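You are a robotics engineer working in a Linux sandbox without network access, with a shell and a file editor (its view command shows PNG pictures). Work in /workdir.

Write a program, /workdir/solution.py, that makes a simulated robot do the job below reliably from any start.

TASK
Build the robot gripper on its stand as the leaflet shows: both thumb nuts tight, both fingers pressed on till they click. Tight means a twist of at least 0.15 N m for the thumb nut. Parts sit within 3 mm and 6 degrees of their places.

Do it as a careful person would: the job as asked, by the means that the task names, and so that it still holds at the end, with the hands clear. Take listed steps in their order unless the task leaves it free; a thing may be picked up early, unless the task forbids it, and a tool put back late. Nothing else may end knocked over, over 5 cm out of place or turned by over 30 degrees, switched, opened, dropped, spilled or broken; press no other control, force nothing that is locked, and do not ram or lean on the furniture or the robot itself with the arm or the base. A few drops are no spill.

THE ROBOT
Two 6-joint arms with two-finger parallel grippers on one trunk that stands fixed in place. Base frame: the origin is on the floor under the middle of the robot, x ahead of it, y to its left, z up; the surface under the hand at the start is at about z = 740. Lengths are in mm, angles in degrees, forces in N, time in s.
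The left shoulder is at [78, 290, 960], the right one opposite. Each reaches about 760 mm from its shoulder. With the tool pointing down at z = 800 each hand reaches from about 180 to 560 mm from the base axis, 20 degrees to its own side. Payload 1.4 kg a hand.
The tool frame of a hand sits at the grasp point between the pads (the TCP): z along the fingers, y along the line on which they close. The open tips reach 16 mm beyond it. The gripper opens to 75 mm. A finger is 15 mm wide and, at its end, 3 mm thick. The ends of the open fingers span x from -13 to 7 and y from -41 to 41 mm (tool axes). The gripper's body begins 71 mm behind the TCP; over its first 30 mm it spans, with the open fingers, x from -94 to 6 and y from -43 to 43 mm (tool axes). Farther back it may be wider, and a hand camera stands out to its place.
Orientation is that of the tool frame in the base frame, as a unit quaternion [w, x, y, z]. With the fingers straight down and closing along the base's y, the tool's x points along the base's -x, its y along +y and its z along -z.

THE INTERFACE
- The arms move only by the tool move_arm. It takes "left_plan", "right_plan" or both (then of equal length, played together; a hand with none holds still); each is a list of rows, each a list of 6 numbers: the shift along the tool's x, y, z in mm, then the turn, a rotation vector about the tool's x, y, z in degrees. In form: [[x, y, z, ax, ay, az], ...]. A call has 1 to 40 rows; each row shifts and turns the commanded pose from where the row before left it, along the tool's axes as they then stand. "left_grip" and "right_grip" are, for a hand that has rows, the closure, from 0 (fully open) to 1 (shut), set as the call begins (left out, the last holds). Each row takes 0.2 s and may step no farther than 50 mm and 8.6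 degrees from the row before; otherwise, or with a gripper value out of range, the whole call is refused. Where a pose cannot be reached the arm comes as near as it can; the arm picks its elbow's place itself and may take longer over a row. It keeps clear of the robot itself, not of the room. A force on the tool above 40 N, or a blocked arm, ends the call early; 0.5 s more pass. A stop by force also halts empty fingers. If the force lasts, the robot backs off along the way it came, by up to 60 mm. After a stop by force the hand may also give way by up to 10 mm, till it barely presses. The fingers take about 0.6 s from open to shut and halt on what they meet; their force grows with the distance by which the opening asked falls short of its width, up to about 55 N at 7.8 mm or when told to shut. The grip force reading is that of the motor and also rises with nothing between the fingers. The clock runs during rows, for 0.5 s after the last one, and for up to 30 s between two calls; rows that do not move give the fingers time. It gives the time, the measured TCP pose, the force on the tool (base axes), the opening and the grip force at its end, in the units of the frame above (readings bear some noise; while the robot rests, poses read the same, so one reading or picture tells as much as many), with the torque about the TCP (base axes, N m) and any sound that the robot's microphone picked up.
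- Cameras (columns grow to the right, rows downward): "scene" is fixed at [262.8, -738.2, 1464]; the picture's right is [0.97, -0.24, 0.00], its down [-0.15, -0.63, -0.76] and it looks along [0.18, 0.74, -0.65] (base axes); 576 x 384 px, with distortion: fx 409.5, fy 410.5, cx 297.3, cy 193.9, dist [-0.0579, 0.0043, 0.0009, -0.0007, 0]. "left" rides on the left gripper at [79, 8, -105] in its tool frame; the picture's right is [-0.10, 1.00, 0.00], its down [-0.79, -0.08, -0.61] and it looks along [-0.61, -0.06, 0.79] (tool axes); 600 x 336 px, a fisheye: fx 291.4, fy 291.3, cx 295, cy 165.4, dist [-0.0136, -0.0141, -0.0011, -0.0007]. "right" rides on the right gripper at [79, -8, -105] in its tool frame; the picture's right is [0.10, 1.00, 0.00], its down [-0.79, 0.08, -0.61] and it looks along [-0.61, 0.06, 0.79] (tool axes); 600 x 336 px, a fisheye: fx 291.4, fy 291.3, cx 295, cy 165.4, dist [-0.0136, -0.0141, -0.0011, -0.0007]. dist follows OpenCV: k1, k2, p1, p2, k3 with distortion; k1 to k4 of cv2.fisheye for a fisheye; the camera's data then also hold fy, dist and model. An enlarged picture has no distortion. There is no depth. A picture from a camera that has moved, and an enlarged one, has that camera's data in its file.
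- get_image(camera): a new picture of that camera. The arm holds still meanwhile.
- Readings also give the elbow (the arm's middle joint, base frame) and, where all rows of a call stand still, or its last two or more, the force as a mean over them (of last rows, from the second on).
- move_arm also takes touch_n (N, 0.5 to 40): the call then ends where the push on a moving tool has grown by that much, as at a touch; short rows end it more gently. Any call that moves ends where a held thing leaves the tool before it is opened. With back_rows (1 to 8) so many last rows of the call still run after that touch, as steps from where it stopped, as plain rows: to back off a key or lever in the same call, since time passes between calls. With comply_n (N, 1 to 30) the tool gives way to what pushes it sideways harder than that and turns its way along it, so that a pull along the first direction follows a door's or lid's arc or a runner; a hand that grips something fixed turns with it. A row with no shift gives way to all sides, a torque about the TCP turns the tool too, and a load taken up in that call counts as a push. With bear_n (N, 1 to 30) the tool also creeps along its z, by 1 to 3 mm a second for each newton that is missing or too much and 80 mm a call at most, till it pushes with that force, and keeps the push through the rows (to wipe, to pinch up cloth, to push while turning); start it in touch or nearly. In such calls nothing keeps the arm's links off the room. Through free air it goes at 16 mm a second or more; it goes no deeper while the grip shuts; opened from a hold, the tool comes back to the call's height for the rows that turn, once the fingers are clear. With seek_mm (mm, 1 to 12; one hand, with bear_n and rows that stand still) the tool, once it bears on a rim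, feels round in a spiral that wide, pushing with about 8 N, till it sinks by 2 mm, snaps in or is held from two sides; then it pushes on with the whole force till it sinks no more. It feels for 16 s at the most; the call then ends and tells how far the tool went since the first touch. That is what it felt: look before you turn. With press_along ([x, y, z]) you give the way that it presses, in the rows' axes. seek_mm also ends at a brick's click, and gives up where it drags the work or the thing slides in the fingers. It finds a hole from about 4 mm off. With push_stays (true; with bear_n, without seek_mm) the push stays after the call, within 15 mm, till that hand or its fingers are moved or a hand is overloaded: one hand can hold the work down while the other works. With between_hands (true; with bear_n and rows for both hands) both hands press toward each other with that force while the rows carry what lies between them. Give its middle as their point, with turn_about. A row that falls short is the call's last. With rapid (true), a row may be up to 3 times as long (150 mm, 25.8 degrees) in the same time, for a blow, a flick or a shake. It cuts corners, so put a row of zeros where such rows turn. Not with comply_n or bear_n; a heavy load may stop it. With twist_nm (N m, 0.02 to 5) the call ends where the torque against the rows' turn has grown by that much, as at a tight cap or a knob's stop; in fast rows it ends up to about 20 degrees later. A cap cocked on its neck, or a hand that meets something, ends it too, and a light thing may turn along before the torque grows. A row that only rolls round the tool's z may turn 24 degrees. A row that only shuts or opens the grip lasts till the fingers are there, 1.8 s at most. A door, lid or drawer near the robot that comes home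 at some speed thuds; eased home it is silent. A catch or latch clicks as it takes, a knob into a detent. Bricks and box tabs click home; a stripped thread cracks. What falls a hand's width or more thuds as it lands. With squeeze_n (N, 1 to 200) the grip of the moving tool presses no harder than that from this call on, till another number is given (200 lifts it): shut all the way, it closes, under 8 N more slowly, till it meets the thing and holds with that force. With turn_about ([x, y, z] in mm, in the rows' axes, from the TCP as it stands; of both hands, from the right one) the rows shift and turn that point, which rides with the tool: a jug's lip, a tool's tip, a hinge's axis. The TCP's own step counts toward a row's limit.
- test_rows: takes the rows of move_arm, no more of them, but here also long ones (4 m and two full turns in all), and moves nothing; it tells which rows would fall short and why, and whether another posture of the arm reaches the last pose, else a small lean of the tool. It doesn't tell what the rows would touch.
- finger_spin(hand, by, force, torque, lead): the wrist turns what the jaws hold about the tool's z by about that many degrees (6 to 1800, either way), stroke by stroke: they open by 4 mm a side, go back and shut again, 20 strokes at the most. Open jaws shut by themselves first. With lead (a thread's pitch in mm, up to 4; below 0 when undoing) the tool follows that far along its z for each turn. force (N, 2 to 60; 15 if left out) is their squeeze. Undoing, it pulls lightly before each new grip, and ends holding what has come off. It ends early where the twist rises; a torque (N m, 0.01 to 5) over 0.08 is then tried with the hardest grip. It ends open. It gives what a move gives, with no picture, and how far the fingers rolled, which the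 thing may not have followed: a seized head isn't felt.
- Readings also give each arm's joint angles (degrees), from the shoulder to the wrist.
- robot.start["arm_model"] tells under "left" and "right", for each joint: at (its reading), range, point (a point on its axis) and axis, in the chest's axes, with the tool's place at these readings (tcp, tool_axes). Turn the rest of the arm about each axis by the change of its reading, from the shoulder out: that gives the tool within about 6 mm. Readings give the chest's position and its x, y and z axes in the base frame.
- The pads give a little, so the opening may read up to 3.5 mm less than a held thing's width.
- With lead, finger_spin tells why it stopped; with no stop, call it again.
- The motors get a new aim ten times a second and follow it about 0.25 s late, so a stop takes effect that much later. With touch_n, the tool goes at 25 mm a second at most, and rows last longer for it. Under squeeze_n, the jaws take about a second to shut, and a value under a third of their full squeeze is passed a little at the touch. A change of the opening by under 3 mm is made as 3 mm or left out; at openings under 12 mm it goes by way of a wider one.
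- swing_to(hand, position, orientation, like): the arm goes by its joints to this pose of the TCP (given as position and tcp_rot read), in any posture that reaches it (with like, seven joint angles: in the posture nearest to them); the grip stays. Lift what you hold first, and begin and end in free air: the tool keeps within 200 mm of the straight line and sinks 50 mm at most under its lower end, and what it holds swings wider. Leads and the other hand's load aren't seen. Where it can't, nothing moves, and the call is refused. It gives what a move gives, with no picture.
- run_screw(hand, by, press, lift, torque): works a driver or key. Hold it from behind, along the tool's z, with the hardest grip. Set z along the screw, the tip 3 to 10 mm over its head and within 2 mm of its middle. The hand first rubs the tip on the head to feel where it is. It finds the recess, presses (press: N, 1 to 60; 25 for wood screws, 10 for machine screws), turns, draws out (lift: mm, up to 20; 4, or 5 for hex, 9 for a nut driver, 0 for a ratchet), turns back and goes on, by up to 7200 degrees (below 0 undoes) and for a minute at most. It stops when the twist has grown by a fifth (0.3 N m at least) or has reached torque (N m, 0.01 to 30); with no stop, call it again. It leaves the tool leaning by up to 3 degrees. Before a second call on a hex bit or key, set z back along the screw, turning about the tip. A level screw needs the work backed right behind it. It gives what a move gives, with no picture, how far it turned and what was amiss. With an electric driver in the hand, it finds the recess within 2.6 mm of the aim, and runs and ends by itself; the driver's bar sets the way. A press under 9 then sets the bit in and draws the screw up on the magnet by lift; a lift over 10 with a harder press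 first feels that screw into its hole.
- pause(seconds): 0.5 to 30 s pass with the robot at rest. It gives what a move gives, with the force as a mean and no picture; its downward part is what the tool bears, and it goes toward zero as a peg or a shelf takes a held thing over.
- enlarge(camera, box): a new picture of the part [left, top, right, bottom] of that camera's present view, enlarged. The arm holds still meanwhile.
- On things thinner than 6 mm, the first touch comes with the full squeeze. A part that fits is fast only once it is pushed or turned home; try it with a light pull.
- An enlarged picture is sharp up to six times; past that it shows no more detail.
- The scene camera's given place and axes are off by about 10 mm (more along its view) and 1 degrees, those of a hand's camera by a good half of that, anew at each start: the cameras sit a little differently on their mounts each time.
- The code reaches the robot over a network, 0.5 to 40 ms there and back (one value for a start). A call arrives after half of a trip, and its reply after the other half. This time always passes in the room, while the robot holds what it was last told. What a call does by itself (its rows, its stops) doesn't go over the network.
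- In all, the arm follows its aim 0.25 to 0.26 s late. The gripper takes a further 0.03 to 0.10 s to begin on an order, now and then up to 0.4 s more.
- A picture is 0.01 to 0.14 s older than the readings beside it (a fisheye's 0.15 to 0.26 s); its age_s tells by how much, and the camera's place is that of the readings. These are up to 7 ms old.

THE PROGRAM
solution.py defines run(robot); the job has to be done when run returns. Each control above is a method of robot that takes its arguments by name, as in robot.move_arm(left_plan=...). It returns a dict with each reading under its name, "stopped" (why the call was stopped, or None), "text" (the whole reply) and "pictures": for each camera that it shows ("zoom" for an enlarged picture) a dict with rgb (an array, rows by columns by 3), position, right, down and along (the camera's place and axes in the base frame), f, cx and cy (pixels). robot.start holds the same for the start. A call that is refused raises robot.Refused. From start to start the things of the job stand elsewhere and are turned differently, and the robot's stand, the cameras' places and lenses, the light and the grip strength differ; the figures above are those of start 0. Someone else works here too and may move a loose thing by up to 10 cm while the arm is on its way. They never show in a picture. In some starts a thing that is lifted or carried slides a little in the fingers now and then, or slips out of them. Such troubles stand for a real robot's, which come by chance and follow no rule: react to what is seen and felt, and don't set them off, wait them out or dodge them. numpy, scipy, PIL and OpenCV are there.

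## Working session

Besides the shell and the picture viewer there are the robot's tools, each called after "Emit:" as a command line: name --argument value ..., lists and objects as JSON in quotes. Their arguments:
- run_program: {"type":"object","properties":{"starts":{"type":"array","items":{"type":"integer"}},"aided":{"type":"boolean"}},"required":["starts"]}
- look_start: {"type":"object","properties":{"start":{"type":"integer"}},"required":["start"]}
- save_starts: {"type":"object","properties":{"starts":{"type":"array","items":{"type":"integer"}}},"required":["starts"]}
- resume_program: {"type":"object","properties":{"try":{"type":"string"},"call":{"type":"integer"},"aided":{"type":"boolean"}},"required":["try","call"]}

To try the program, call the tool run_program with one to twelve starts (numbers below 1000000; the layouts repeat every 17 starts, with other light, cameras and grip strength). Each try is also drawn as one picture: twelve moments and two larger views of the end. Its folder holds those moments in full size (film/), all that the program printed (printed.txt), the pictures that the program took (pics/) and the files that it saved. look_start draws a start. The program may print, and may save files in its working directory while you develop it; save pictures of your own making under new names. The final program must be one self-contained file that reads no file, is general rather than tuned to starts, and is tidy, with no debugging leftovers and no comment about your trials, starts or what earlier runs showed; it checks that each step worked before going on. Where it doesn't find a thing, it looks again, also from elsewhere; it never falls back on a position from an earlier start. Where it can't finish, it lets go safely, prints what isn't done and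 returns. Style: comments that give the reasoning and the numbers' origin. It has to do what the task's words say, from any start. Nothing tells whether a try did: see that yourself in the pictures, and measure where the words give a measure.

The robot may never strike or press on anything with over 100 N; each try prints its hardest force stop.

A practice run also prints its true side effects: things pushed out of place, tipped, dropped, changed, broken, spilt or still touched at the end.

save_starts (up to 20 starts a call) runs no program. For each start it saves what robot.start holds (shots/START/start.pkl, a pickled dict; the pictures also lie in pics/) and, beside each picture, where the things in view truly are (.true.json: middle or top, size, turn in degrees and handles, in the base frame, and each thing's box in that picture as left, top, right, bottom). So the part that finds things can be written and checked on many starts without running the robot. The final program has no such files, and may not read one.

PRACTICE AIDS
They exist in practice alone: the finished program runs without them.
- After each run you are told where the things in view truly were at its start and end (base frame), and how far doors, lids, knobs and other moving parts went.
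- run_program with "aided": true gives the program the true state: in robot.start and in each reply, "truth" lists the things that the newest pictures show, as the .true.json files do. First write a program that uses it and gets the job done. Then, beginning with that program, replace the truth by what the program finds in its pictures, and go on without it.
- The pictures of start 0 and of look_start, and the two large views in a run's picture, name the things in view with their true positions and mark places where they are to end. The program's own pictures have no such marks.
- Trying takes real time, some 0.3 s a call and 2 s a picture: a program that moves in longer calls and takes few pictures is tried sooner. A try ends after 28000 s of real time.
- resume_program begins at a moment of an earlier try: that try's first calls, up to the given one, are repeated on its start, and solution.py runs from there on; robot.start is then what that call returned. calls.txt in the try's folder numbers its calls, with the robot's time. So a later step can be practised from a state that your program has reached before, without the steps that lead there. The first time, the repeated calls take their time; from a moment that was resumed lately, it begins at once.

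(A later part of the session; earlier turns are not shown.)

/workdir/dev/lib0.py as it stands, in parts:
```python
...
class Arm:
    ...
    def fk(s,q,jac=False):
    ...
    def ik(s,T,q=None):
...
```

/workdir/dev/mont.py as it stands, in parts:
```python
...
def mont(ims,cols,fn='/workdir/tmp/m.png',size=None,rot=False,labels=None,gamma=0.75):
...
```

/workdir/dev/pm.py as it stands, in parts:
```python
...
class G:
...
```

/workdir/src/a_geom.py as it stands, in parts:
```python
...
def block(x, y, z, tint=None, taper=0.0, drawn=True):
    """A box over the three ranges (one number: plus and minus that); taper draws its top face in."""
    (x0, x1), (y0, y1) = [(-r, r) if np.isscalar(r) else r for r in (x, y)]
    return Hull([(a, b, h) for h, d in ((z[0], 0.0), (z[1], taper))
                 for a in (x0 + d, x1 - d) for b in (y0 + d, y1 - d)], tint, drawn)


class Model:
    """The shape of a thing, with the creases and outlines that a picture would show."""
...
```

View /workdir/tmp/l1.png

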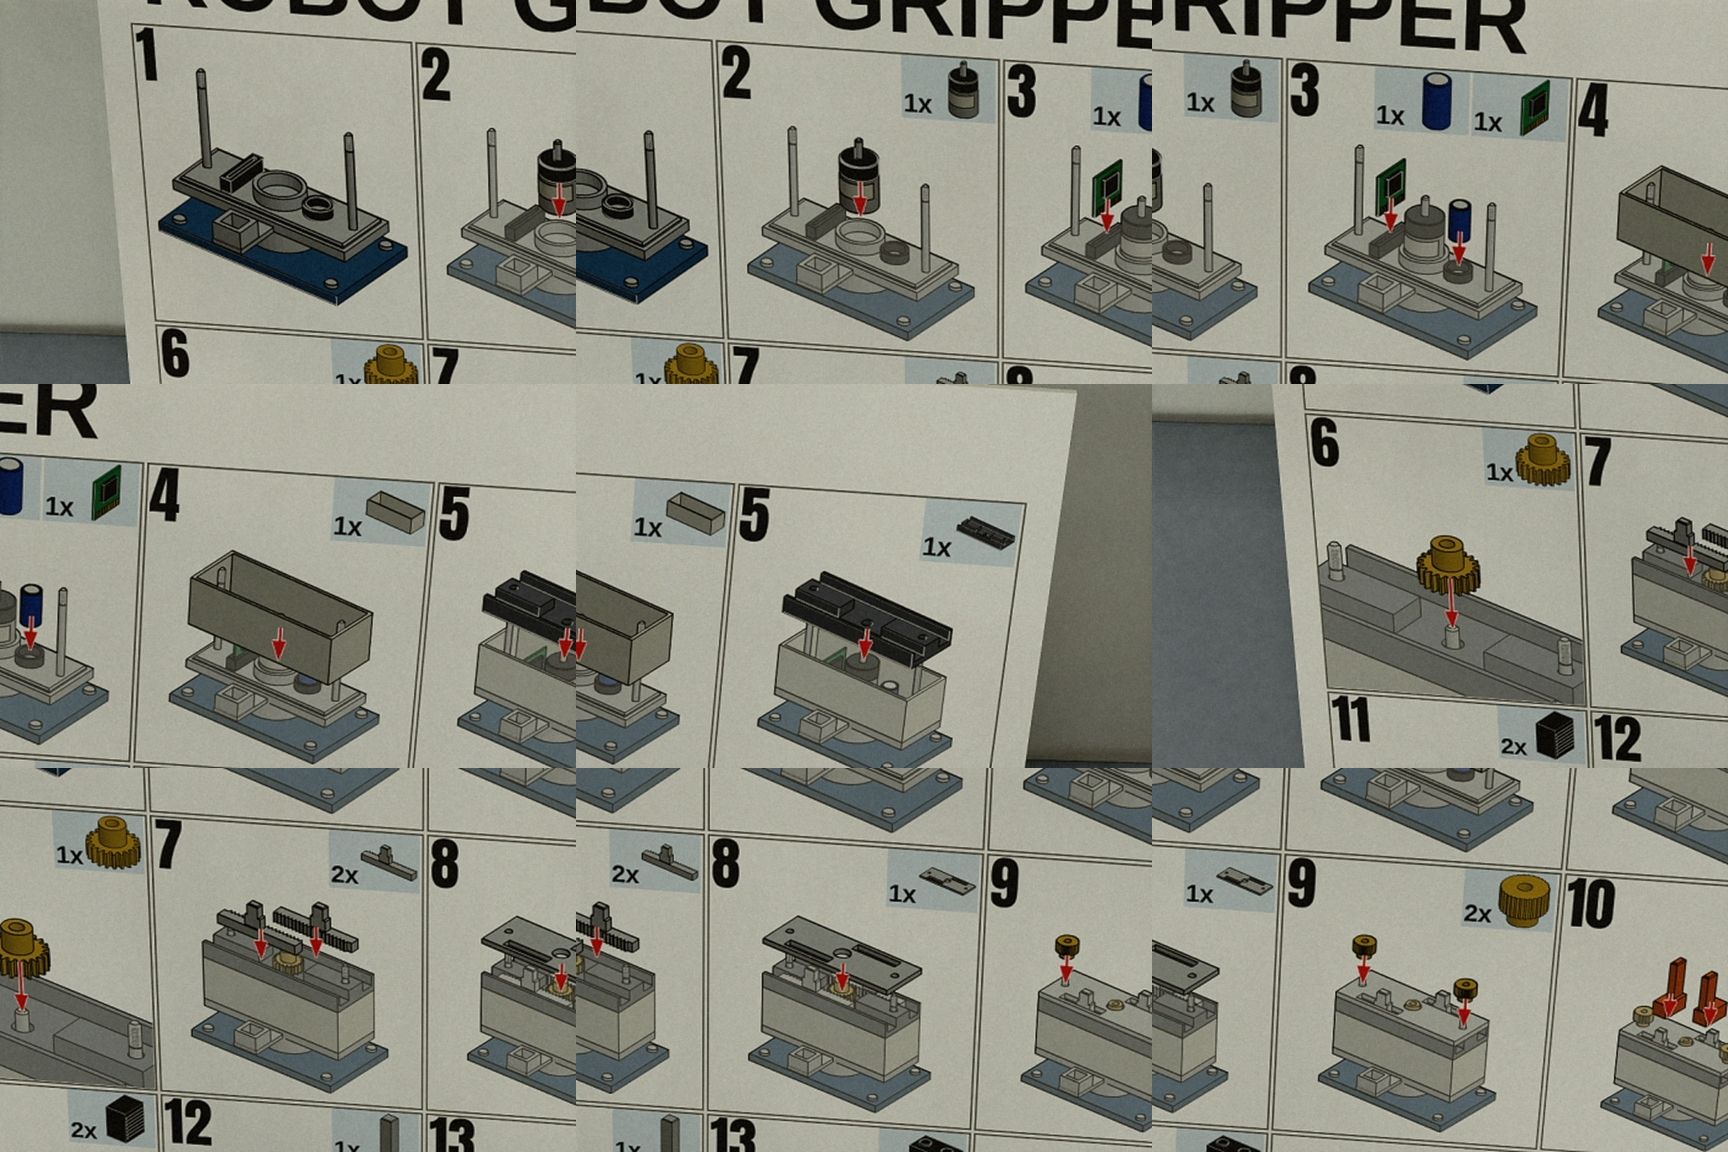

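View /workdir/tmp/l2.png

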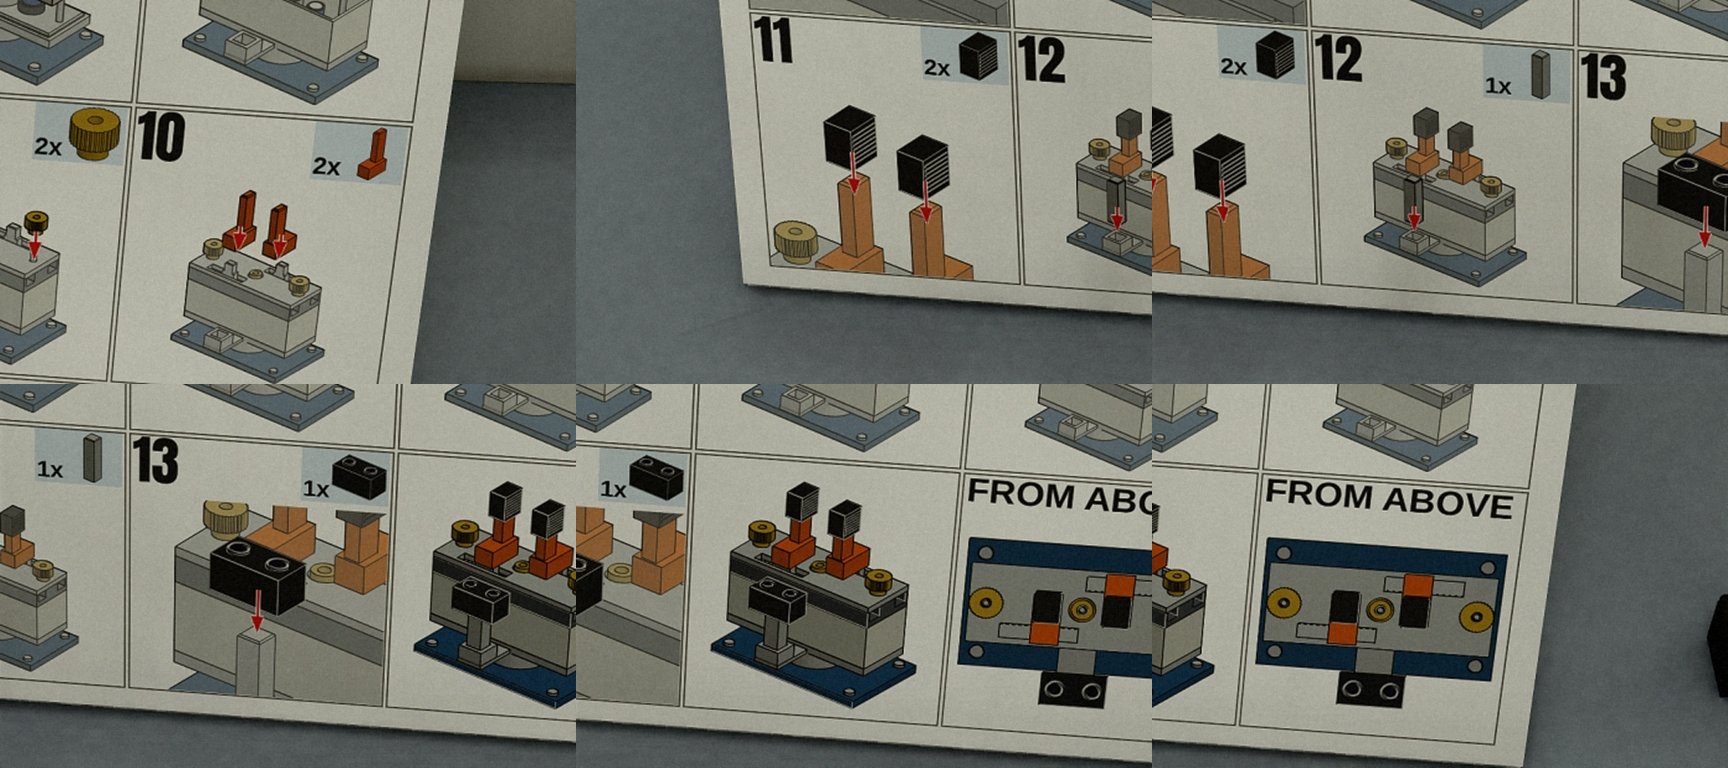

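```bash
cd /workdir && cat tmp/f5.py tmp/f6.py tmp/lay.py; cat solution.py; python -c "
import pickle
s=pickle.load(open('shots/10/start.pkl','rb'))
print(s.keys()); print(s['arm_model'])
"; cat shots/10/pics/000_scene.true.json | head -c 2500
```

```text
import sys; sys.path.insert(0,'dev')
from pm import *
import lib0
from scipy.optimize import least_squares
class R: start=pickle.load(open('shots/10/start.pkl','rb'))
arms={s:lib0.Arm(R,s) for s in('left','right')}
CAM={s:inv(a.T)@camera_pose(R.start['pictures'][s]) for s,a in arms.items()}
def grav(a,q):
    # lever arms of gravity about each joint for a unit mass at the hand
    T,J=a.fk(q,True); c=apply(T,[-40,0,-110]); ax=J[3:].T; 
    v=J[:3].T*180/np.pi+np.cross(ax,c-T[:3,3]); return -v[:,2]/300
for s in (10,27):
    sh=pickle.load(open(f'tmp/calb{s}.pkl','rb'))
    for side in arms:
        a=arms[side]; X=[x for x in sh if x['side']==side]
        cam=[inv(x['T'])@x['told'] for x in X]; print(s,side,'mount',np.mean([delta_of(inv(CAM[side])@c) for c in cam],0),np.std([delta_of(inv(CAM[side])@c) for c in cam],0))
        M=cam[0]@delta(np.mean([delta_of(inv(cam[0])@c) for c in cam],0))
        for x in X: x['qq']=a.ik(x['told']@inv(M),x['q'])[0]; x['g']=grav(a,x['qq']); x['dq']=a.ik(x['cmd'],x['q'])[0]-x['qq']
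        def res(v,use):
            S=pose(rot_z(-90),(470,-52,740))@delta([v[0],v[1],v[2],0,0,v[3]]); r=[]
            for x in X:
                q=x['qq']+v[10:16]*use[0]+v[16:22]*x['g']*use[1]+v[22:28]*x['dq']*use[2]+use[3]*v[28:34]*(x['qq']-X[0]['qq'])/100
                Tc=a.fk(q)@M@delta(v[4:10]); r.append(delta_of(inv(x['fit'])@inv(Tc)@S)*[1,1,1,3,3,3])
            return np.r_[np.ravel(r),v*0.02]
        for use in [(0,0,0,0),(1,0,0,0),(1,1,0,0),(1,1,1,0),(1,1,1,1)]:
            r=least_squares(res,np.zeros(34),args=(use,)); e=r.fun[:-34].reshape(-1,6)/[1,1,1,3,3,3]
            print(' ',use,'far',e[:22].std(0),'back',e[22:].std(0))
            if use[1]: print('     ',r.x[:4],r.x[4:10],r.x[10:16],r.x[16:22],r.x[22:28],r.x[28:34])
import sys; sys.path.insert(0,'dev')
from pm import *
sh=pickle.load(open('runs/008_start10/shots.pkl','rb'))
E=delta([0,0,0,0,0,0])
pics=[];Ts=[];ws=[];group=[]
for x in sh:
    p=Picture(x['z']); m=jaws(JAW,x['w']); T,s=best_shift(p,m,inv(p.told)@x['TR'],p.f*0.1)
    f=fit([(p,m,None)],lambda v:[T@delta(v)],[10]*3+[2]*3,reaches=(14,10,7,4)); 
    pics.append(p);Ts.append(T@delta(f.values));ws.append(x['w']); print(x['tag'],round(f.share,2),end=' '); group.append(len(group))
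own=[]
for s in (10,27):
  for side in('right','left'):
    X=[x for x in pickle.load(open(f'runs/007_start{s}/shots.pkl','rb')) if x['tag']=='fing' and x['side']==side and not(x['w']>70 and x['z']['f']>600)]
    P=[Picture(x['z']) for x in X]; M=[jaws(JAW,x['w']) for x in X]; T0=inv(P[0].told)@X[0]['T']
    T,sc=best_shift(P[0],M[0],T0,P[0].f*0.1); T=T0@shift(*(inv(T0)@T)[:3,3])
    f=fit([(p,m,None) for p,m in zip(P,M)],lambda v:[T@delta(v)]*len(P),[4]*3+[0.7]*3,reaches=(14,10,7,4)); own.append((s,side,len(pics),T0)); print(round(f.share,2),end=' ')
    group+=[len(pics)]*len(P); pics+=P;Ts+=[T@delta(f.values)]*len(P);ws+=[x['w'] for x in X]
print()
d=JAW
for rch in ((10,8,6),(6,5,4),(4,3,3)):
    d,Ts=dimfit(jaws,d,[k for k in JAW if k not in('zt','xf','zc','xf2')],pics,Ts,iters=3,reach=rch,args=[(w,) for w in ws],keep=lambda P:(P[:,2]>-46.5)&(np.abs(P[:,2]-d['zb'])>0.3),sig=2,group=group)
for s,side,i,T0 in own: print(s,side,delta_of(T0@inv(Ts[i])))
I=[0,3,5,7,8,9,11,14,16]
mont([overlay(pics[i],[(jaws(d,ws[i]),Ts[i])],crop=500,gamma=0.6)[::-1,::-1] for i in I],3,gamma=1)
import json,collections,pickle,numpy as np
D=collections.defaultdict(list)
for s in range(17):
    seen={}
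    for c in ['scene','left','right']:
        for t in json.load(open(f'shots/{s}/pics/000_{c}.true.json'))['things']:
            seen[(t['name'],tuple(t['centre']))]=t
    for t in seen.values(): D[t['name']].append((s,t))
    st=pickle.load(open(f'shots/{s}/start.pkl','rb'))
    print(s,len(seen),st['left_position'],st['right_position'],st['chest position'],np.round(st['pictures']['scene']['position']),st['pictures']['scene']['f'],st['pictures']['left']['f'])
for n,l in D.items():
    print(n,len(l),l[0][1]['size'],set((t['tilt'],tuple(t['foot_top_z'])) for s,t in l))
    print('   ',' '.join(f"{s}:({t['centre'][0]:.0f},{t['centre'][1]:.0f},{t['yaw']:.0f})" for s,t in l))
import sys,json; sys.path.insert(0,'/workdir/dev')
from lib0 import *
def run(robot):
    shots=[]
    L=Arm(robot,'left');R=Arm(robot,'right')
    L.goq(T_(DOWN,(300,400,980)))
    Rm=rz(-90)@ry(-52)@DOWN; Tl=T_(Rm,(300,130,900)); L.goq(Tl)
    def snap(tag,C,h0):
        R.play([R.cmd]*2); L.take(R.r)
        p=robot.get_image(camera='left')['pictures']['left']
        d=np.linalg.norm(C-p['position']); u,v=topix(p,C)[0]; h=np.arctan(h0/d)*291+8
        z=robot.enlarge(camera='left',box=[max(0,u-h),max(0,v-h),min(600,u+h),min(336,v+h)])['pictures']['zoom']
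        shots.append(dict(tag=tag,z=z,TR=R.T.copy(),TL=L.T.copy(),w=R.w,qR=R.q,qL=L.q))
    for yaw in (-70,-35,0,45,90,135):
        T=T_(rz(yaw)@DOWN,(300,-130,850)); R.goq(T)
        snap(f'y{yaw}',(R.T@[-10,0,-70,1])[:3],125)
        if yaw in(0,90):
            snap(f'tip{yaw}',(R.T@[0,0,-15,1])[:3],55)
            R.play([R.cmd]*4,grip=0.7); snap(f'shut{yaw}',(R.T@[0,0,-15,1])[:3],55); R.play([R.cmd]*4,grip=0)
    pickle.dump(shots,open('shots.pkl','wb'))
dict_keys(['stopped', 'text', 't', 'left_position', 'left_tcp_rot', 'left_contact_force', 'left_moment', 'left_width', 'left_grasp_force', 'left_joint angles', 'left_elbow', 'right_position', 'right_tcp_rot', 'right_contact_force', 'right_moment', 'right_width', 'right_grasp_force', 'right_joint angles', 'right_elbow', 'chest position', 'chest axes', 'pictures', 'arm_model'])
{'left': {'at': [-17.87, 7.0, 0.0, 92.12, 81.91, 90.52, -17.32], 'range': [[-148.0, 173.0], [-88.0, 118.0], [0.0, 0.0], [2.0, 175.0], [-88.0, 88.0], [2.0, 178.0], [-118.0, 118.0]], 'point': [[60.0, 300.0, -40.9], [79.0, 306.1, 0.0], [79.0, 306.1, 0.0], [109.7, 316.0, 262.0], [348.9, 393.1, 282.4], [385.2, 404.9, 207.7], [347.0, 392.9, 173.1]], 'axis': [[0.0, 0.0, -1.0], [-0.3069, 0.9517, 0.0], [0.0, 0.0, 0.0], [-0.3069, 0.9517, 0.0], [-0.3069, 0.9517, 0.0], [0.9516, 0.3069, -0.0181], [0.02, -0.003, 0.9998]], 'slides': [False, False, False, False, False, False, False], 'tcp': [300.3, 392.8, 43.1], 'tool_axes': [[-0.9998, -0.0095, 0.0199], [-0.0095, 1.0, 0.0032], [-0.02, 0.003, -0.9998]]}, 'right': {'at': [-2.0, 5.45, 0.0, 92.82, 81.62, 89.3, -2.95], 'range': [[-148.0, 173.0], [-88.0, 118.0], [0.0, 0.0], [2.0, 175.0], [-88.0, 88.0], [2.0, 178.0], [-118.0, 118.0]], 'point': [[60.0, -300.0, -40.9], [80.0, -300.7, 0.0], [80.0, -300.7, 0.0], [105.1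, -301.5, 262.8], [356.0, -310.3, 286.9], [395.6, -311.7, 213.0], [356.2, -309.9, 177.7]], 'axis': [[0.0, 0.0, 1.0], [0.0348, 0.9994, 0.0], [0.0, 0.0, 0.0], [0.0348, 0.9994, 0.0], [0.0348, 0.9994, 0.0], [-0.9994, 0.0348, -0.0019], [0.0023, 0.0122, -0.9999]], 'slides': [False, False, False, False, False, False, False], 'tcp': [312.5, -309.0, 46.6], 'tool_axes': [[-0.9999, -0.0166, -0.0025], [-0.0167, 0.9998, 0.0122], [0.0023, 0.0122, -0.9999]]}}
{"time_s": 0.0, "things": [{"name": "gear motor", "centre": [358.0, -232.0, 769.0], "size": [30.0, 30.0, 58.0], "yaw": -120.0, "tilt": 0, "foot_top_z": [740.0, 798.0], "box": [318, 143, 330, 160]}, {"name": "driver board", "centre": [549.0, 171.0, 764.0], "size": [8.0, 34.0, 36.0], "yaw": -87.0, "tilt": 2, "foot_top_z": [746.0, 782.0], "box": [156, 218, 170, 228]}, {"name": "capacitor", "centre": [326.0, 110.0, 755.0], "size": [16.0, 16.0, 30.0], "yaw": -106.0, "tilt": 0, "foot_top_z": [740.0, 770.0], "box": [244, 257, 252, 265]}, {"name": "gripper shell", "centre": [542.0, 272.0, 763.0], "size": [144.0, 56.0, 46.0], "yaw": 34.0, "tilt": 0, "foot_top_z": [740.0, 786.0], "box": [102, 241, 170, 272]}, {"name": "guide deck", "centre": [321.0, 278.0, 748.0], "size": [144.0, 56.0, 17.0], "yaw": 111.0, "tilt": 0, "foot_top_z": [740.0, 757.0], "box": [179, 285, 226, 353]}, {"name": "brass pinion", "centre": [282.0, 39.0, 750.0], "size": [22.0, 22.0, 20.0], "yaw": -92.0, "tilt": 0, "foot_top_z": [740.0, 760.0], "box": [275, 245, 286, 257]}, {"name": "slotted cover", "centre": [519.0, -314.0, 761.0], "size": [144.0, 56.0, 6.0], "yaw": -73.0, "tilt": 0, "foot_top_z": [758.0, 764.0], "box": [275, 72, 314, 123]}, {"name": "toothed rack", "centre": [416.0, 99.0, 757.0], "size": [82.0, 12.0, 34.0], "yaw": -89.0, "tilt": 0, "foot_top_z": [740.0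, 774.0], "box": [212, 221, 236, 251]}, {"name": "finger pad", "centre": [350.0, -371.0, 753.0], "size": [16.0, 23.0, 26.0], "yaw": 30.0, "tilt": 0, "foot_top_z": [740.0, 766.0], "box": [353, 112, 361, 124]}, {"name": "toothed rack", "centre": [557.0, -59.0, 757.0], "size": [82.0, 12.0, 34.0], "yaw": 98.0, "tilt": 0, "foot_top_z": [740.0, 774.0], "box": [212, 144, 234, 172]}, {"name": "finger pad", "centre": [554.0, -453.0, 753.0], "size": [16.0, 23.0, 26.0], "yaw": -90.0, "tilt": 0, "foot_top_z": [740.0, 766.0], "box": [311, 52, 321, 65]}, {"name": "camera mast", "centre": [551.0, 120.0, 776.0], "size": [14.0, 14.0, 60.0], "yaw": -87.0, "tilt": 0, "foot_top_z": [746.0, 806.0], "box": [169, 199, 181, 213]}, {"name": "wrist camera", "centre": [272.0, -429.0, 752.0], "size": [42.0, 24.0, 24.0], "yaw": 126.0, "tilt": 0, "foot_top_z": [740.0, 764.0], "box": [387, 111, 398, 129]}, {"name": "thumb nut", "centre": [414.0, -339.0, 749.0], "size": [22.0, 22.0, 18.0], "yaw": -4.0, "tilt": 0, "foot_top_z": [740.0, 758.0], "box": [326, 109, 335, 117]}, {"name": "gripper finger", "centre": [251.0, -350.0, 748.0], "size": [18.0, 36.0, 66.0], "ya
```

```bash
cd /workdir && cat > tmp/v1.py <<'E'
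import sys; sys.path.insert(0,'dev')
from pm import *
sh=pickle.load(open('runs/006_start10/shots.pkl','rb'))
I=[int(a) for a in sys.argv[1:]]
mont([sh[i][1]['rgb'] for i in I],4,size=480,rot=True,labels=[f"{i} {sh[i][0]['name'] if isinstance(sh[i][0],dict) else ''}" for i in I],gamma=0.55)
E
python tmp/v1.py 3 4 5 11 21 26 13 18 19 20 24 25 27 28 30 31
```

```text
(no output)
```

View /workdir/tmp/m.png

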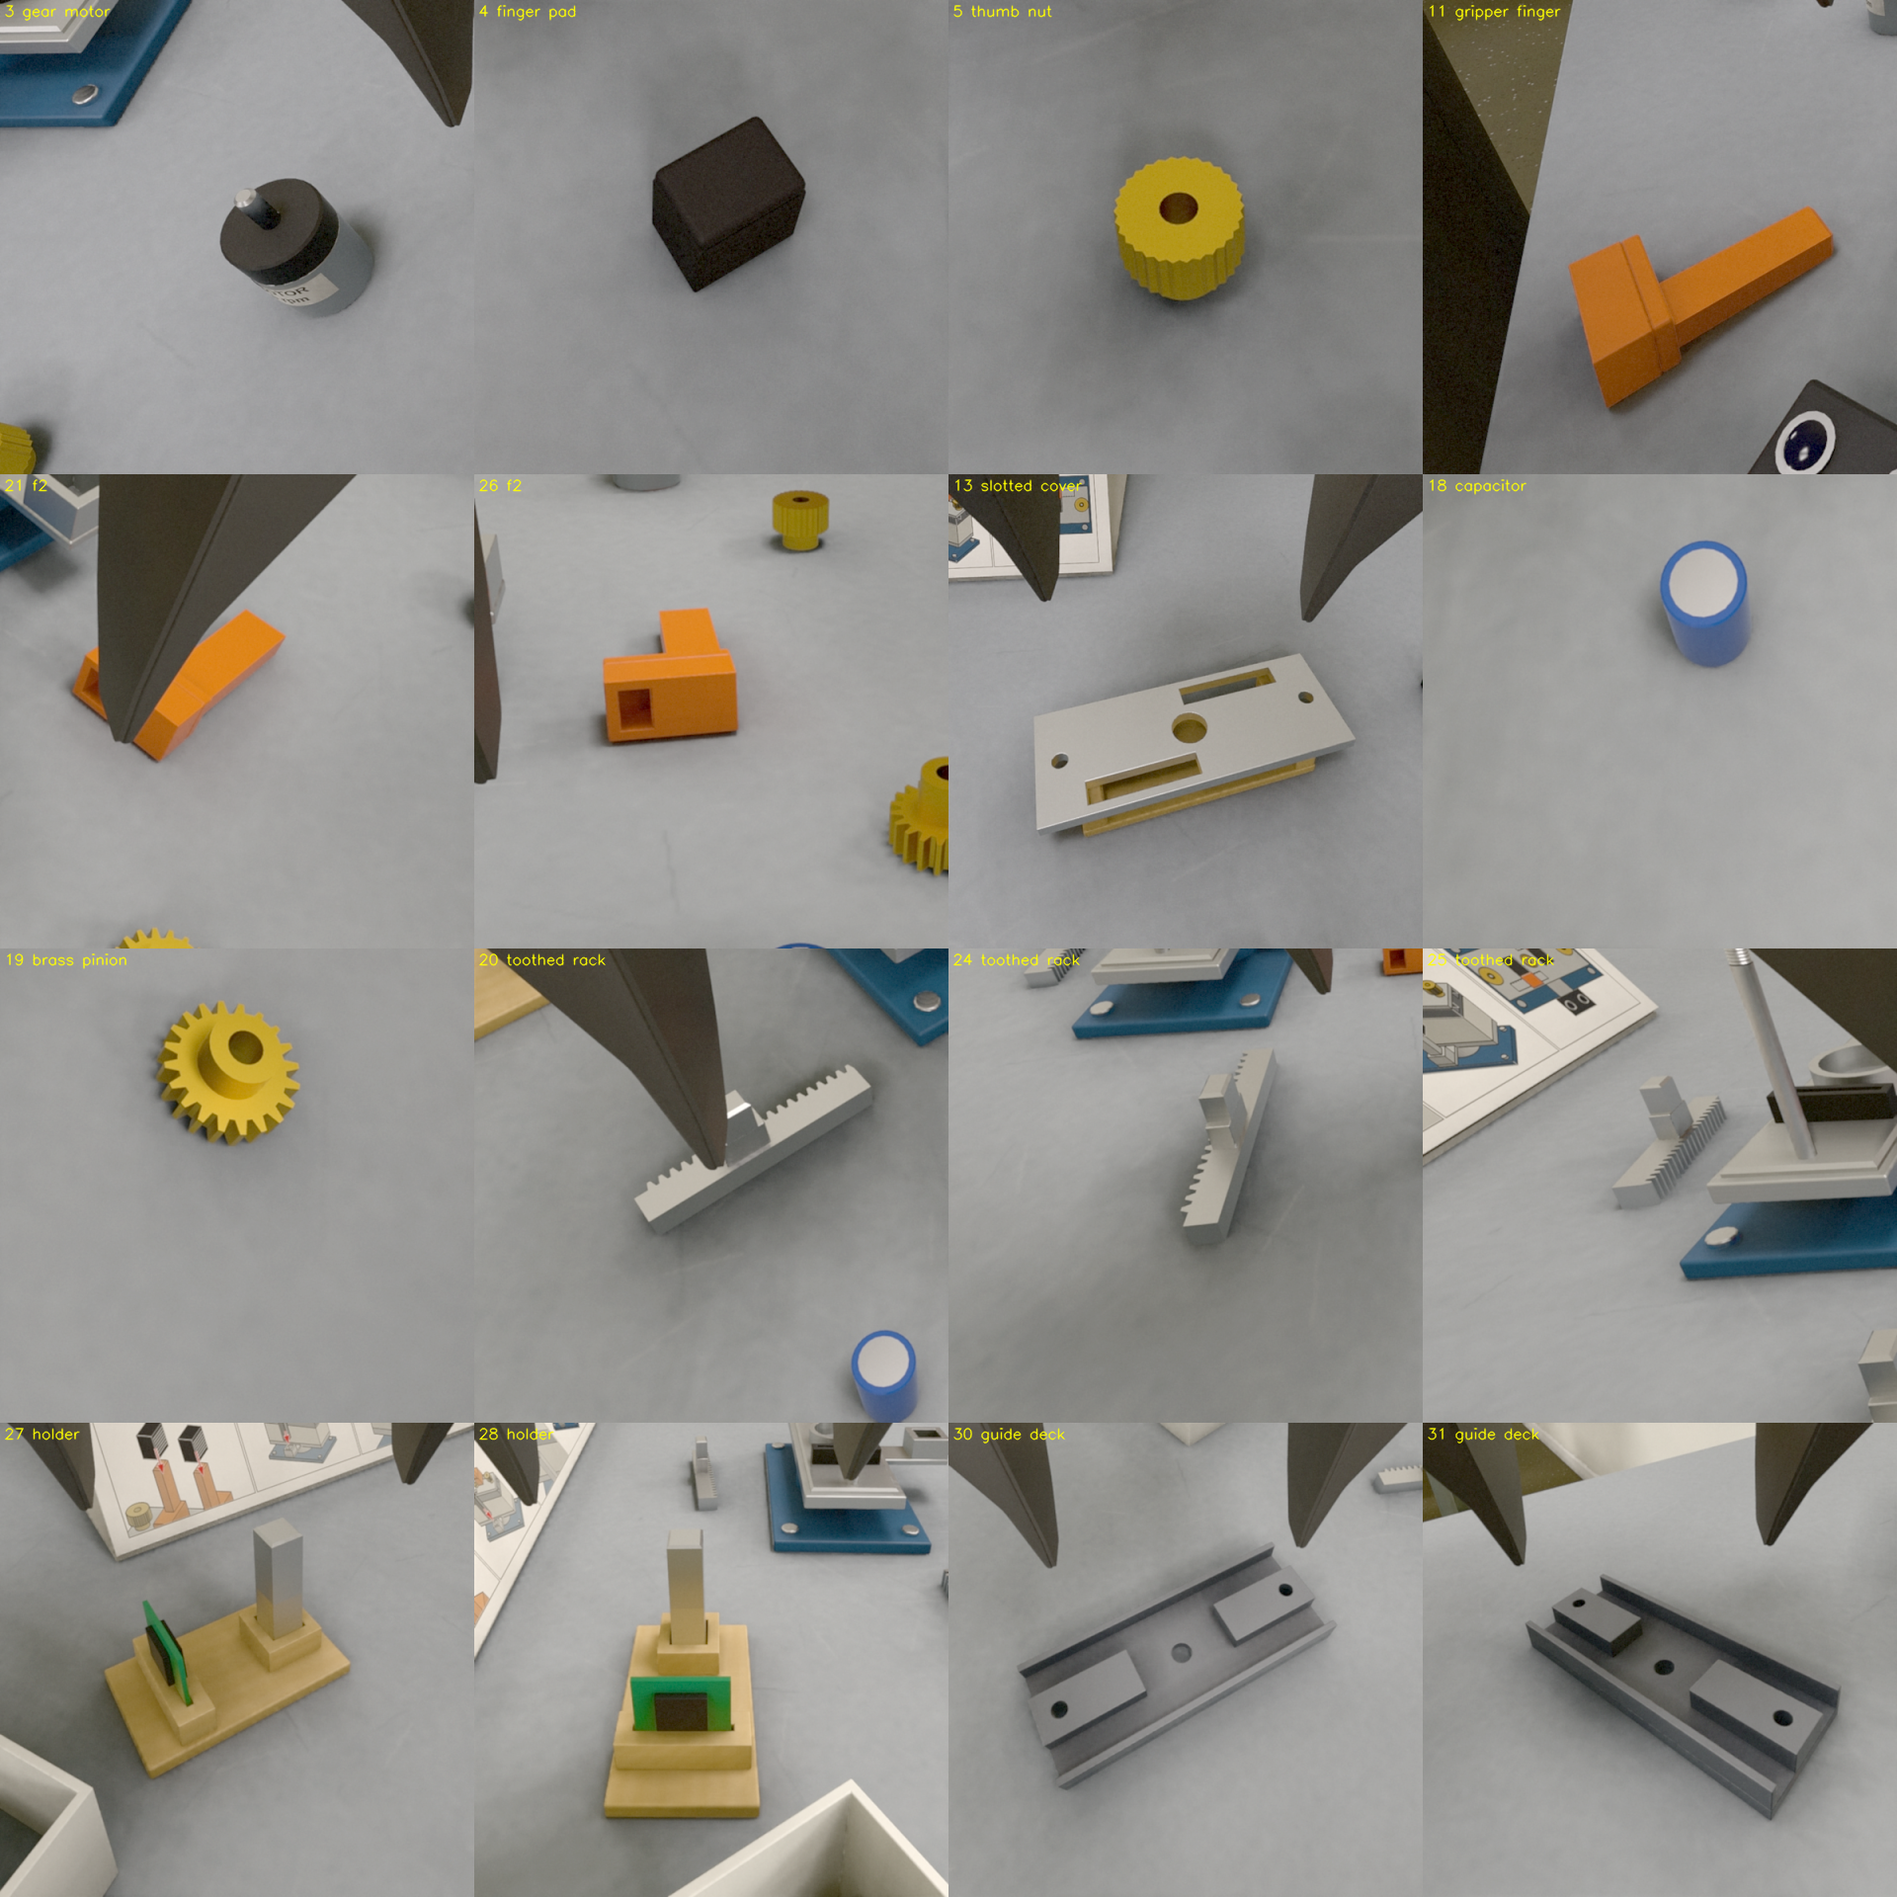

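```bash
cd /workdir && cat >> dev/pm.py <<'E'
JAW=dict(zt=16,xf=6.5,xa=-5.45,ta=2.8,zb=-10.7,xb=-30,tb=7.53,tb2=7.4,zc=-47,xc=-60.9,tc=22.6,tc2=23,yi=0,yc=4.43,xf2=6.5,yx=-1.55)
PM={}
def reg(name,**d):
    def f(fn): PM[name]=(lambda dd:fn(G(dd)),d); return fn
    return f
@reg('motor',r=15,zb=32,zt=44,sr=3,zs=56.5,st=2)
def _(g): return Model([Rod(0,0,g.r,0,g.zb,'steel'),Rod(0,0,g.r,g.zb,g.zt,'black'),Rod(0,0,g.sr,g.zt,g.zs,'steel'),Rod(0,0,g.sr,g.zs,58,'steel',g.st)])
@reg('capacitor',r=8,h=30,ri=6.4)
def _(g): return Model([Rod(0,0,g.r,0,g.h,'blue'),Rod(0,0,g.ri,g.h-1,g.h+0.02,'bright')])
@reg('shell',a=72,b=28,h=46,ai=69,bi=25)
def _(g): return Model([block(g.a,g.b,(0,g.h),'cream')],[block(g.ai,g.bi,(-1,g.h+1))])
@reg('deck',a=72,b=28,h=17,f=5,bi=24,c0=22,c1=72,cw=11,ch=17,hu=61,hr=3.6,cr=4.5)
def _(g): return Model([block(g.a,g.b,(0,g.f),'dark'),block(g.a,(g.bi,g.b),(g.f,g.h),'dark'),block(g.a,(-g.b,-g.bi),(g.f,g.h),'dark'),block((g.c0,g.c1),g.cw,(g.f,g.ch),'dark'),block((-g.c1,-g.c0),g.cw,(g.f,g.ch),'dark')],[Rod(g.hu,0,g.hr,0,g.ch),Rod(-g.hu,0,g.hr,0,g.ch),Rod(0,0,g.cr,0,g.f)])
@reg('cover',a=72,b=28,h=6,hu=61,hr=3.6,cr=8,s0=3,s1=52,t0=11,t1=22)
def _(g): return Model([block(g.a,g.b,(0,g.h),'light')],[Rod(g.hu,0,g.hr,0,g.h),Rod(-g.hu,0,g.hr,0,g.h),Rod(0,0,g.cr,0,g.h),block((g.s0,g.s1),(g.t0,g.t1),(0,g.h)),block((-g.s1,-g.s0),(-g.t1,-g.t0),(0,g.h))])
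@reg('nut',r=10.7,z=6,h=18,rn=7,ri=3.3)
def _(g): return Model([Rod(0,0,g.rn,0,g.z,'brass'),Rod(0,0,g.r,g.z,g.h,'brass')],[Rod(0,0,g.ri,0,g.h)])
@reg('pinion',r=10,z=10,h=20,rn=6,ri=3.3)
def _(g): return Model([Rod(0,0,g.r,0,g.z,'brass'),Rod(0,0,g.rn,g.z,g.h,'brass')],[Rod(0,0,g.ri,0,g.h)])
@reg('pad',a=8,b=11.5,h=26)
def _(g): return Model([block(g.a,g.b,(0,g.h),'black')])
@reg('camera',a=21,b=12,h=23,lu=11,lr=6,lh=24)
def _(g): return Model([block(g.a,g.b,(0,g.h),'black'),Rod(g.lu,0,g.lr,g.h,g.lh,'bright'),Rod(-g.lu,0,g.lr,g.h,g.lh,'bright')])
E
cat > tmp/g1.py <<'E'
import sys; sys.path.insert(0,'dev')
from pm import *
sh=pickle.load(open('runs/006_start10/shots.pkl','rb'))
for i,s in enumerate(sh): print(i,s[0]['name'],s[0].get('centre'),s[0].get('yaw'),end='; ')
E
python tmp/g1.py; python - <<'E'
import pickle
sh=pickle.load(open('/workdir/runs/008_start10/shots.pkl','rb')); print([x['tag'] for x in sh])
E
ls runs/008_start10/pics | head -50; cat runs/006_start10/printed.txt | head; ls runs/006_start10
```

```text
0 stand [470, -65, 790] None; 1 stand [470, -65, 790] None; 2 stand [470, -65, 790] None; 3 gear motor [358.0, -232.0, 769.0] -120.0; 4 finger pad [350.0, -371.0, 753.0] 30.0; 5 thumb nut [414.0, -339.0, 749.0] -4.0; 6 thumb nut [297.0, -153.0, 749.0] -134.0; 7 gear motor [358.0, -232.0, 769.0] -120.0; 8 finger pad [350.0, -371.0, 753.0] 30.0; 9 finger pad [554.0, -453.0, 753.0] -90.0; 10 thumb nut [414.0, -339.0, 749.0] -4.0; 11 gripper finger [251.0, -350.0, 748.0] 13.0; 12 thumb nut [297.0, -153.0, 749.0] -134.0; 13 slotted cover [519.0, -314.0, 761.0] -73.0; 14 finger pad [554.0, -453.0, 753.0] -90.0; 15 slotted cover [519.0, -314.0, 761.0] -73.0; 16 finger pad [350.0, -371.0, 753.0] 30.0; 17 finger pad [554.0, -453.0, 753.0] -90.0; 18 capacitor [326.0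, 110.0, 755.0] -106.0; 19 brass pinion [282.0, 39.0, 750.0] -92.0; 20 toothed rack [416.0, 99.0, 757.0] -89.0; 21 f2 [345, -55, 750] None; 22 capacitor [326.0, 110.0, 755.0] -106.0; 23 brass pinion [282.0, 39.0, 750.0] -92.0; 24 toothed rack [416.0, 99.0, 757.0] -89.0; 25 toothed rack [557.0, -59.0, 757.0] 98.0; 26 f2 [345, -55, 750] None; 27 holder [550, 140, 770] None; 28 holder [550, 140, 770] None; 29 gripper shell [542.0, 272.0, 763.0] 34.0; 30 guide deck [321.0, 278.0, 748.0] 111.0; 31 guide deck [321.0, 278.0, 748.0] 111.0; ['y-70', 'y-35', 'y0', 'tip0', 'shut0', 'y45', 'y90', 'tip90', 'shut90', 'y135']
000_left.json
000_left.png
000_right.json
000_right.png
000_scene.json
000_scene.png
006_left.json
006_left.png
007_zoom.json
007_zoom.png
010_left.json
010_left.png
011_zoom.json
011_zoom.png
015_left.json
015_left.png
016_zoom.json
016_zoom.png
018_left.json
018_left.png
019_zoom.json
019_zoom.png
022_left.json
022_left.png
023_zoom.json
023_zoom.png
028_left.json
028_left.png
029_zoom.json
029_zoom.png
033_left.json
033_left.png
034_zoom.json
034_zoom.png
036_left.json
036_left.png
037_zoom.json
037_zoom.png
040_left.json
040_left.png
041_zoom.json
041_zoom.png
046_left.json
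046_left.png
047_zoom.json
047_zoom.png
calls.txt
film
film.png
log.pkl
pics
printed.txt
shots.pkl
solution.py
```

```bash
cd /workdir && python - <<'E'
import pickle
s=pickle.load(open('shots/10/start.pkl','rb'))
for k in s:
    if k not in('pictures','arm_model'): print(k,repr(s[k])[:900])
print({k:v for k,v in s['pictures']['left'].items() if k!='rgb'})
E
head -c 1500 runs/008_start10/calls.txt; ls runs/004_start0 runs/005_start0; cat runs/005_start0/solution.py
```

```text
stopped None
text 't: 0.0\nleft_position: [300.3, 393.0, 1003.2]\nleft_tcp_rot: [-0.01, -0.004, 1.0, 0.002]\nleft_contact_force: [-0.3, 0.0, -0.3]\nleft_moment: [0.01, 0.0, 0.02]\nleft_width: 75.1\nleft_grasp_force: 0.1\nleft_joint angles: [-17.9, 7.0, 0.0, 92.1, 81.9, 90.5, -17.3]\nleft_elbow: [110.2, 315.9, 1222.0]\nright_position: [312.3, -309.1, 1006.5]\nright_tcp_rot: [0.001, -0.009, 1.0, 0.006]\nright_contact_force: [0.5, -0.4, 0.4]\nright_moment: [0.0, 0.0, 0.01]\nright_width: 75.1\nright_grasp_force: 0.0\nright_joint angles: [-2.0, 5.5, 0.0, 92.8, 81.6, 89.3, -2.9]\nright_elbow: [105.0, -302.0, 1223.1]\nchest position: [0.1, -0.1, 959.9]\nchest axes: [[1.0, 0.0, 0.0], [0.0, 1.0, 0.0], [0.0, 0.0, 1.0]]'
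t 0.0
left_position [300.3, 393.0, 1003.2]
left_tcp_rot [-0.01, -0.004, 1.0, 0.002]
left_contact_force [-0.3, 0.0, -0.3]
left_moment [0.01, 0.0, 0.02]
left_width 75.1
left_grasp_force 0.1
left_joint angles [-17.9, 7.0, 0.0, 92.1, 81.9, 90.5, -17.3]
left_elbow [110.2, 315.9, 1222.0]
right_position [312.3, -309.1, 1006.5]
right_tcp_rot [0.001, -0.009, 1.0, 0.006]
right_contact_force [0.5, -0.4, 0.4]
right_moment [0.0, 0.0, 0.01]
right_width 75.1
right_grasp_force 0.0
right_joint angles [-2.0, 5.5, 0.0, 92.8, 81.6, 89.3, -2.9]
right_elbow [105.0, -302.0, 1223.1]
chest position [0.1, -0.1, 959.9]
chest axes [[1.0, 0.0, 0.0], [0.0, 1.0, 0.0], [0.0, 0.0, 1.0]]
{'position': array([ 223.5,  398.5, 1110.1]), 'right': array([0.0879, 0.9961, 0.0017]), 'down': array([ 0.7992, -0.0715,  0.5968]), 'along': array([ 0.5946, -0.0512, -0.8024]), 'f': 291.4, 'cx': 295.0, 'cy': 165.4, 'fy': 291.3, 'dist': array([-0.0136, -0.0141, -0.0011, -0.0007]), 'model': 'fisheye', 'age_s': 0.192}
1 1.3 s move_arm
2 4.6 s move_arm
3 7.0 s move_arm
4 7.9 s move_arm
5 7.9 s get_image
6 8.0 s enlarge
7 9.5 s move_arm
8 10.5 s move_arm
9 10.5 s get_image
10 10.5 s enlarge
11 12.1 s move_arm
12 13.0 s move_arm
13 13.1 s get_image
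14 13.1 s enlarge
15 14.0 s move_arm
16 14.1 s get_image
17 14.1 s enlarge
18 15.8 s move_arm
19 16.8 s move_arm
20 16.8 s get_image
21 16.9 s enlarge
22 18.8 s move_arm
23 20.6 s move_arm
24 21.6 s move_arm
25 21.6 s get_image
26 21.6 s enlarge
27 23.4 s move_arm
28 24.4 s move_arm
29 24.4 s get_image
30 24.4 s enlarge
31 25.4 s move_arm
32 25.4 s get_image
33 25.4 s enlarge
34 27.2 s move_arm
35 28.1 s move_arm
36 28.1 s get_image
37 28.2 s enlarge
38 29.9 s move_arm
39 31.7 s move_arm
40 32.6 s move_arm
41 32.6 s get_image
42 32.7 s enlarge
runs/004_start0:
calls.txt
film
film.png
pics
printed.txt
solution.py

runs/005_start0:
calls.txt
film
film.png
pics
printed.txt
solution.py
import sys; sys.path.insert(0,'/workdir/dev')
from lib0 import *
def run(robot):
    t0=time.time()
    a=Arm(robot,'left'); rng=np.random.default_rng(0)
    data=[]
    for P,yaw in [((480,30,930),0),((350,300,850),30),((580,350,850),-30)]:
        a.go(T_(a.cmd[:3,:3],(a.cmd[0,3],a.cmd[1,3],950)))
        a.goq(T_(rz(yaw)@DOWN,P))
        qc,_=a.ik(a.cmd)
        for k in range(28):
            st=0.25*(1 if (k<7 or k>=21) else -1)
            qc=qc+st*np.array([1,1,1,1,1,1]); a.play([a.fk(qc)])
    pickle.dump((robot.start['arm_model'],a.log),open('log.pkl','wb'))
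    print(time.time()-t0)
```

```bash
cd /workdir && cat > tmp/h1.py <<'E'
import sys; sys.path.insert(0,'dev')
from lib0 import *
np.set_printoptions(precision=2,suppress=True,linewidth=170)
for st in (0,4):
    am,log=pickle.load(open(f'runs/005_start{st}/log.pkl','rb'))
    class R: start=pickle.load(open(f'shots/{st}/start.pkl','rb'))
    a=Arm(R,'left')
    for c,T,q,F,M,t,s in log[1:30]:
        qc,_=a.ik(c,q); Tq,J=a.fk(q,True); tau=np.r_[F/1000*180/np.pi,M]@J
        print(qc-q,q-log[1][2],tau)
    print()
E
python tmp/h1.py
```

```text
Traceback (most recent call last):
  File "/workdir/tmp/h1.py", line 5, in <module>
    am,log=pickle.load(open(f'runs/005_start{st}/log.pkl','rb'))
                       ~~~~^^^^^^^^^^^^^^^^^^^^^^^^^^^^^^^^^^^^
FileNotFoundError: [Errno 2] No such file or directory: 'runs/005_start0/log.pkl'
```

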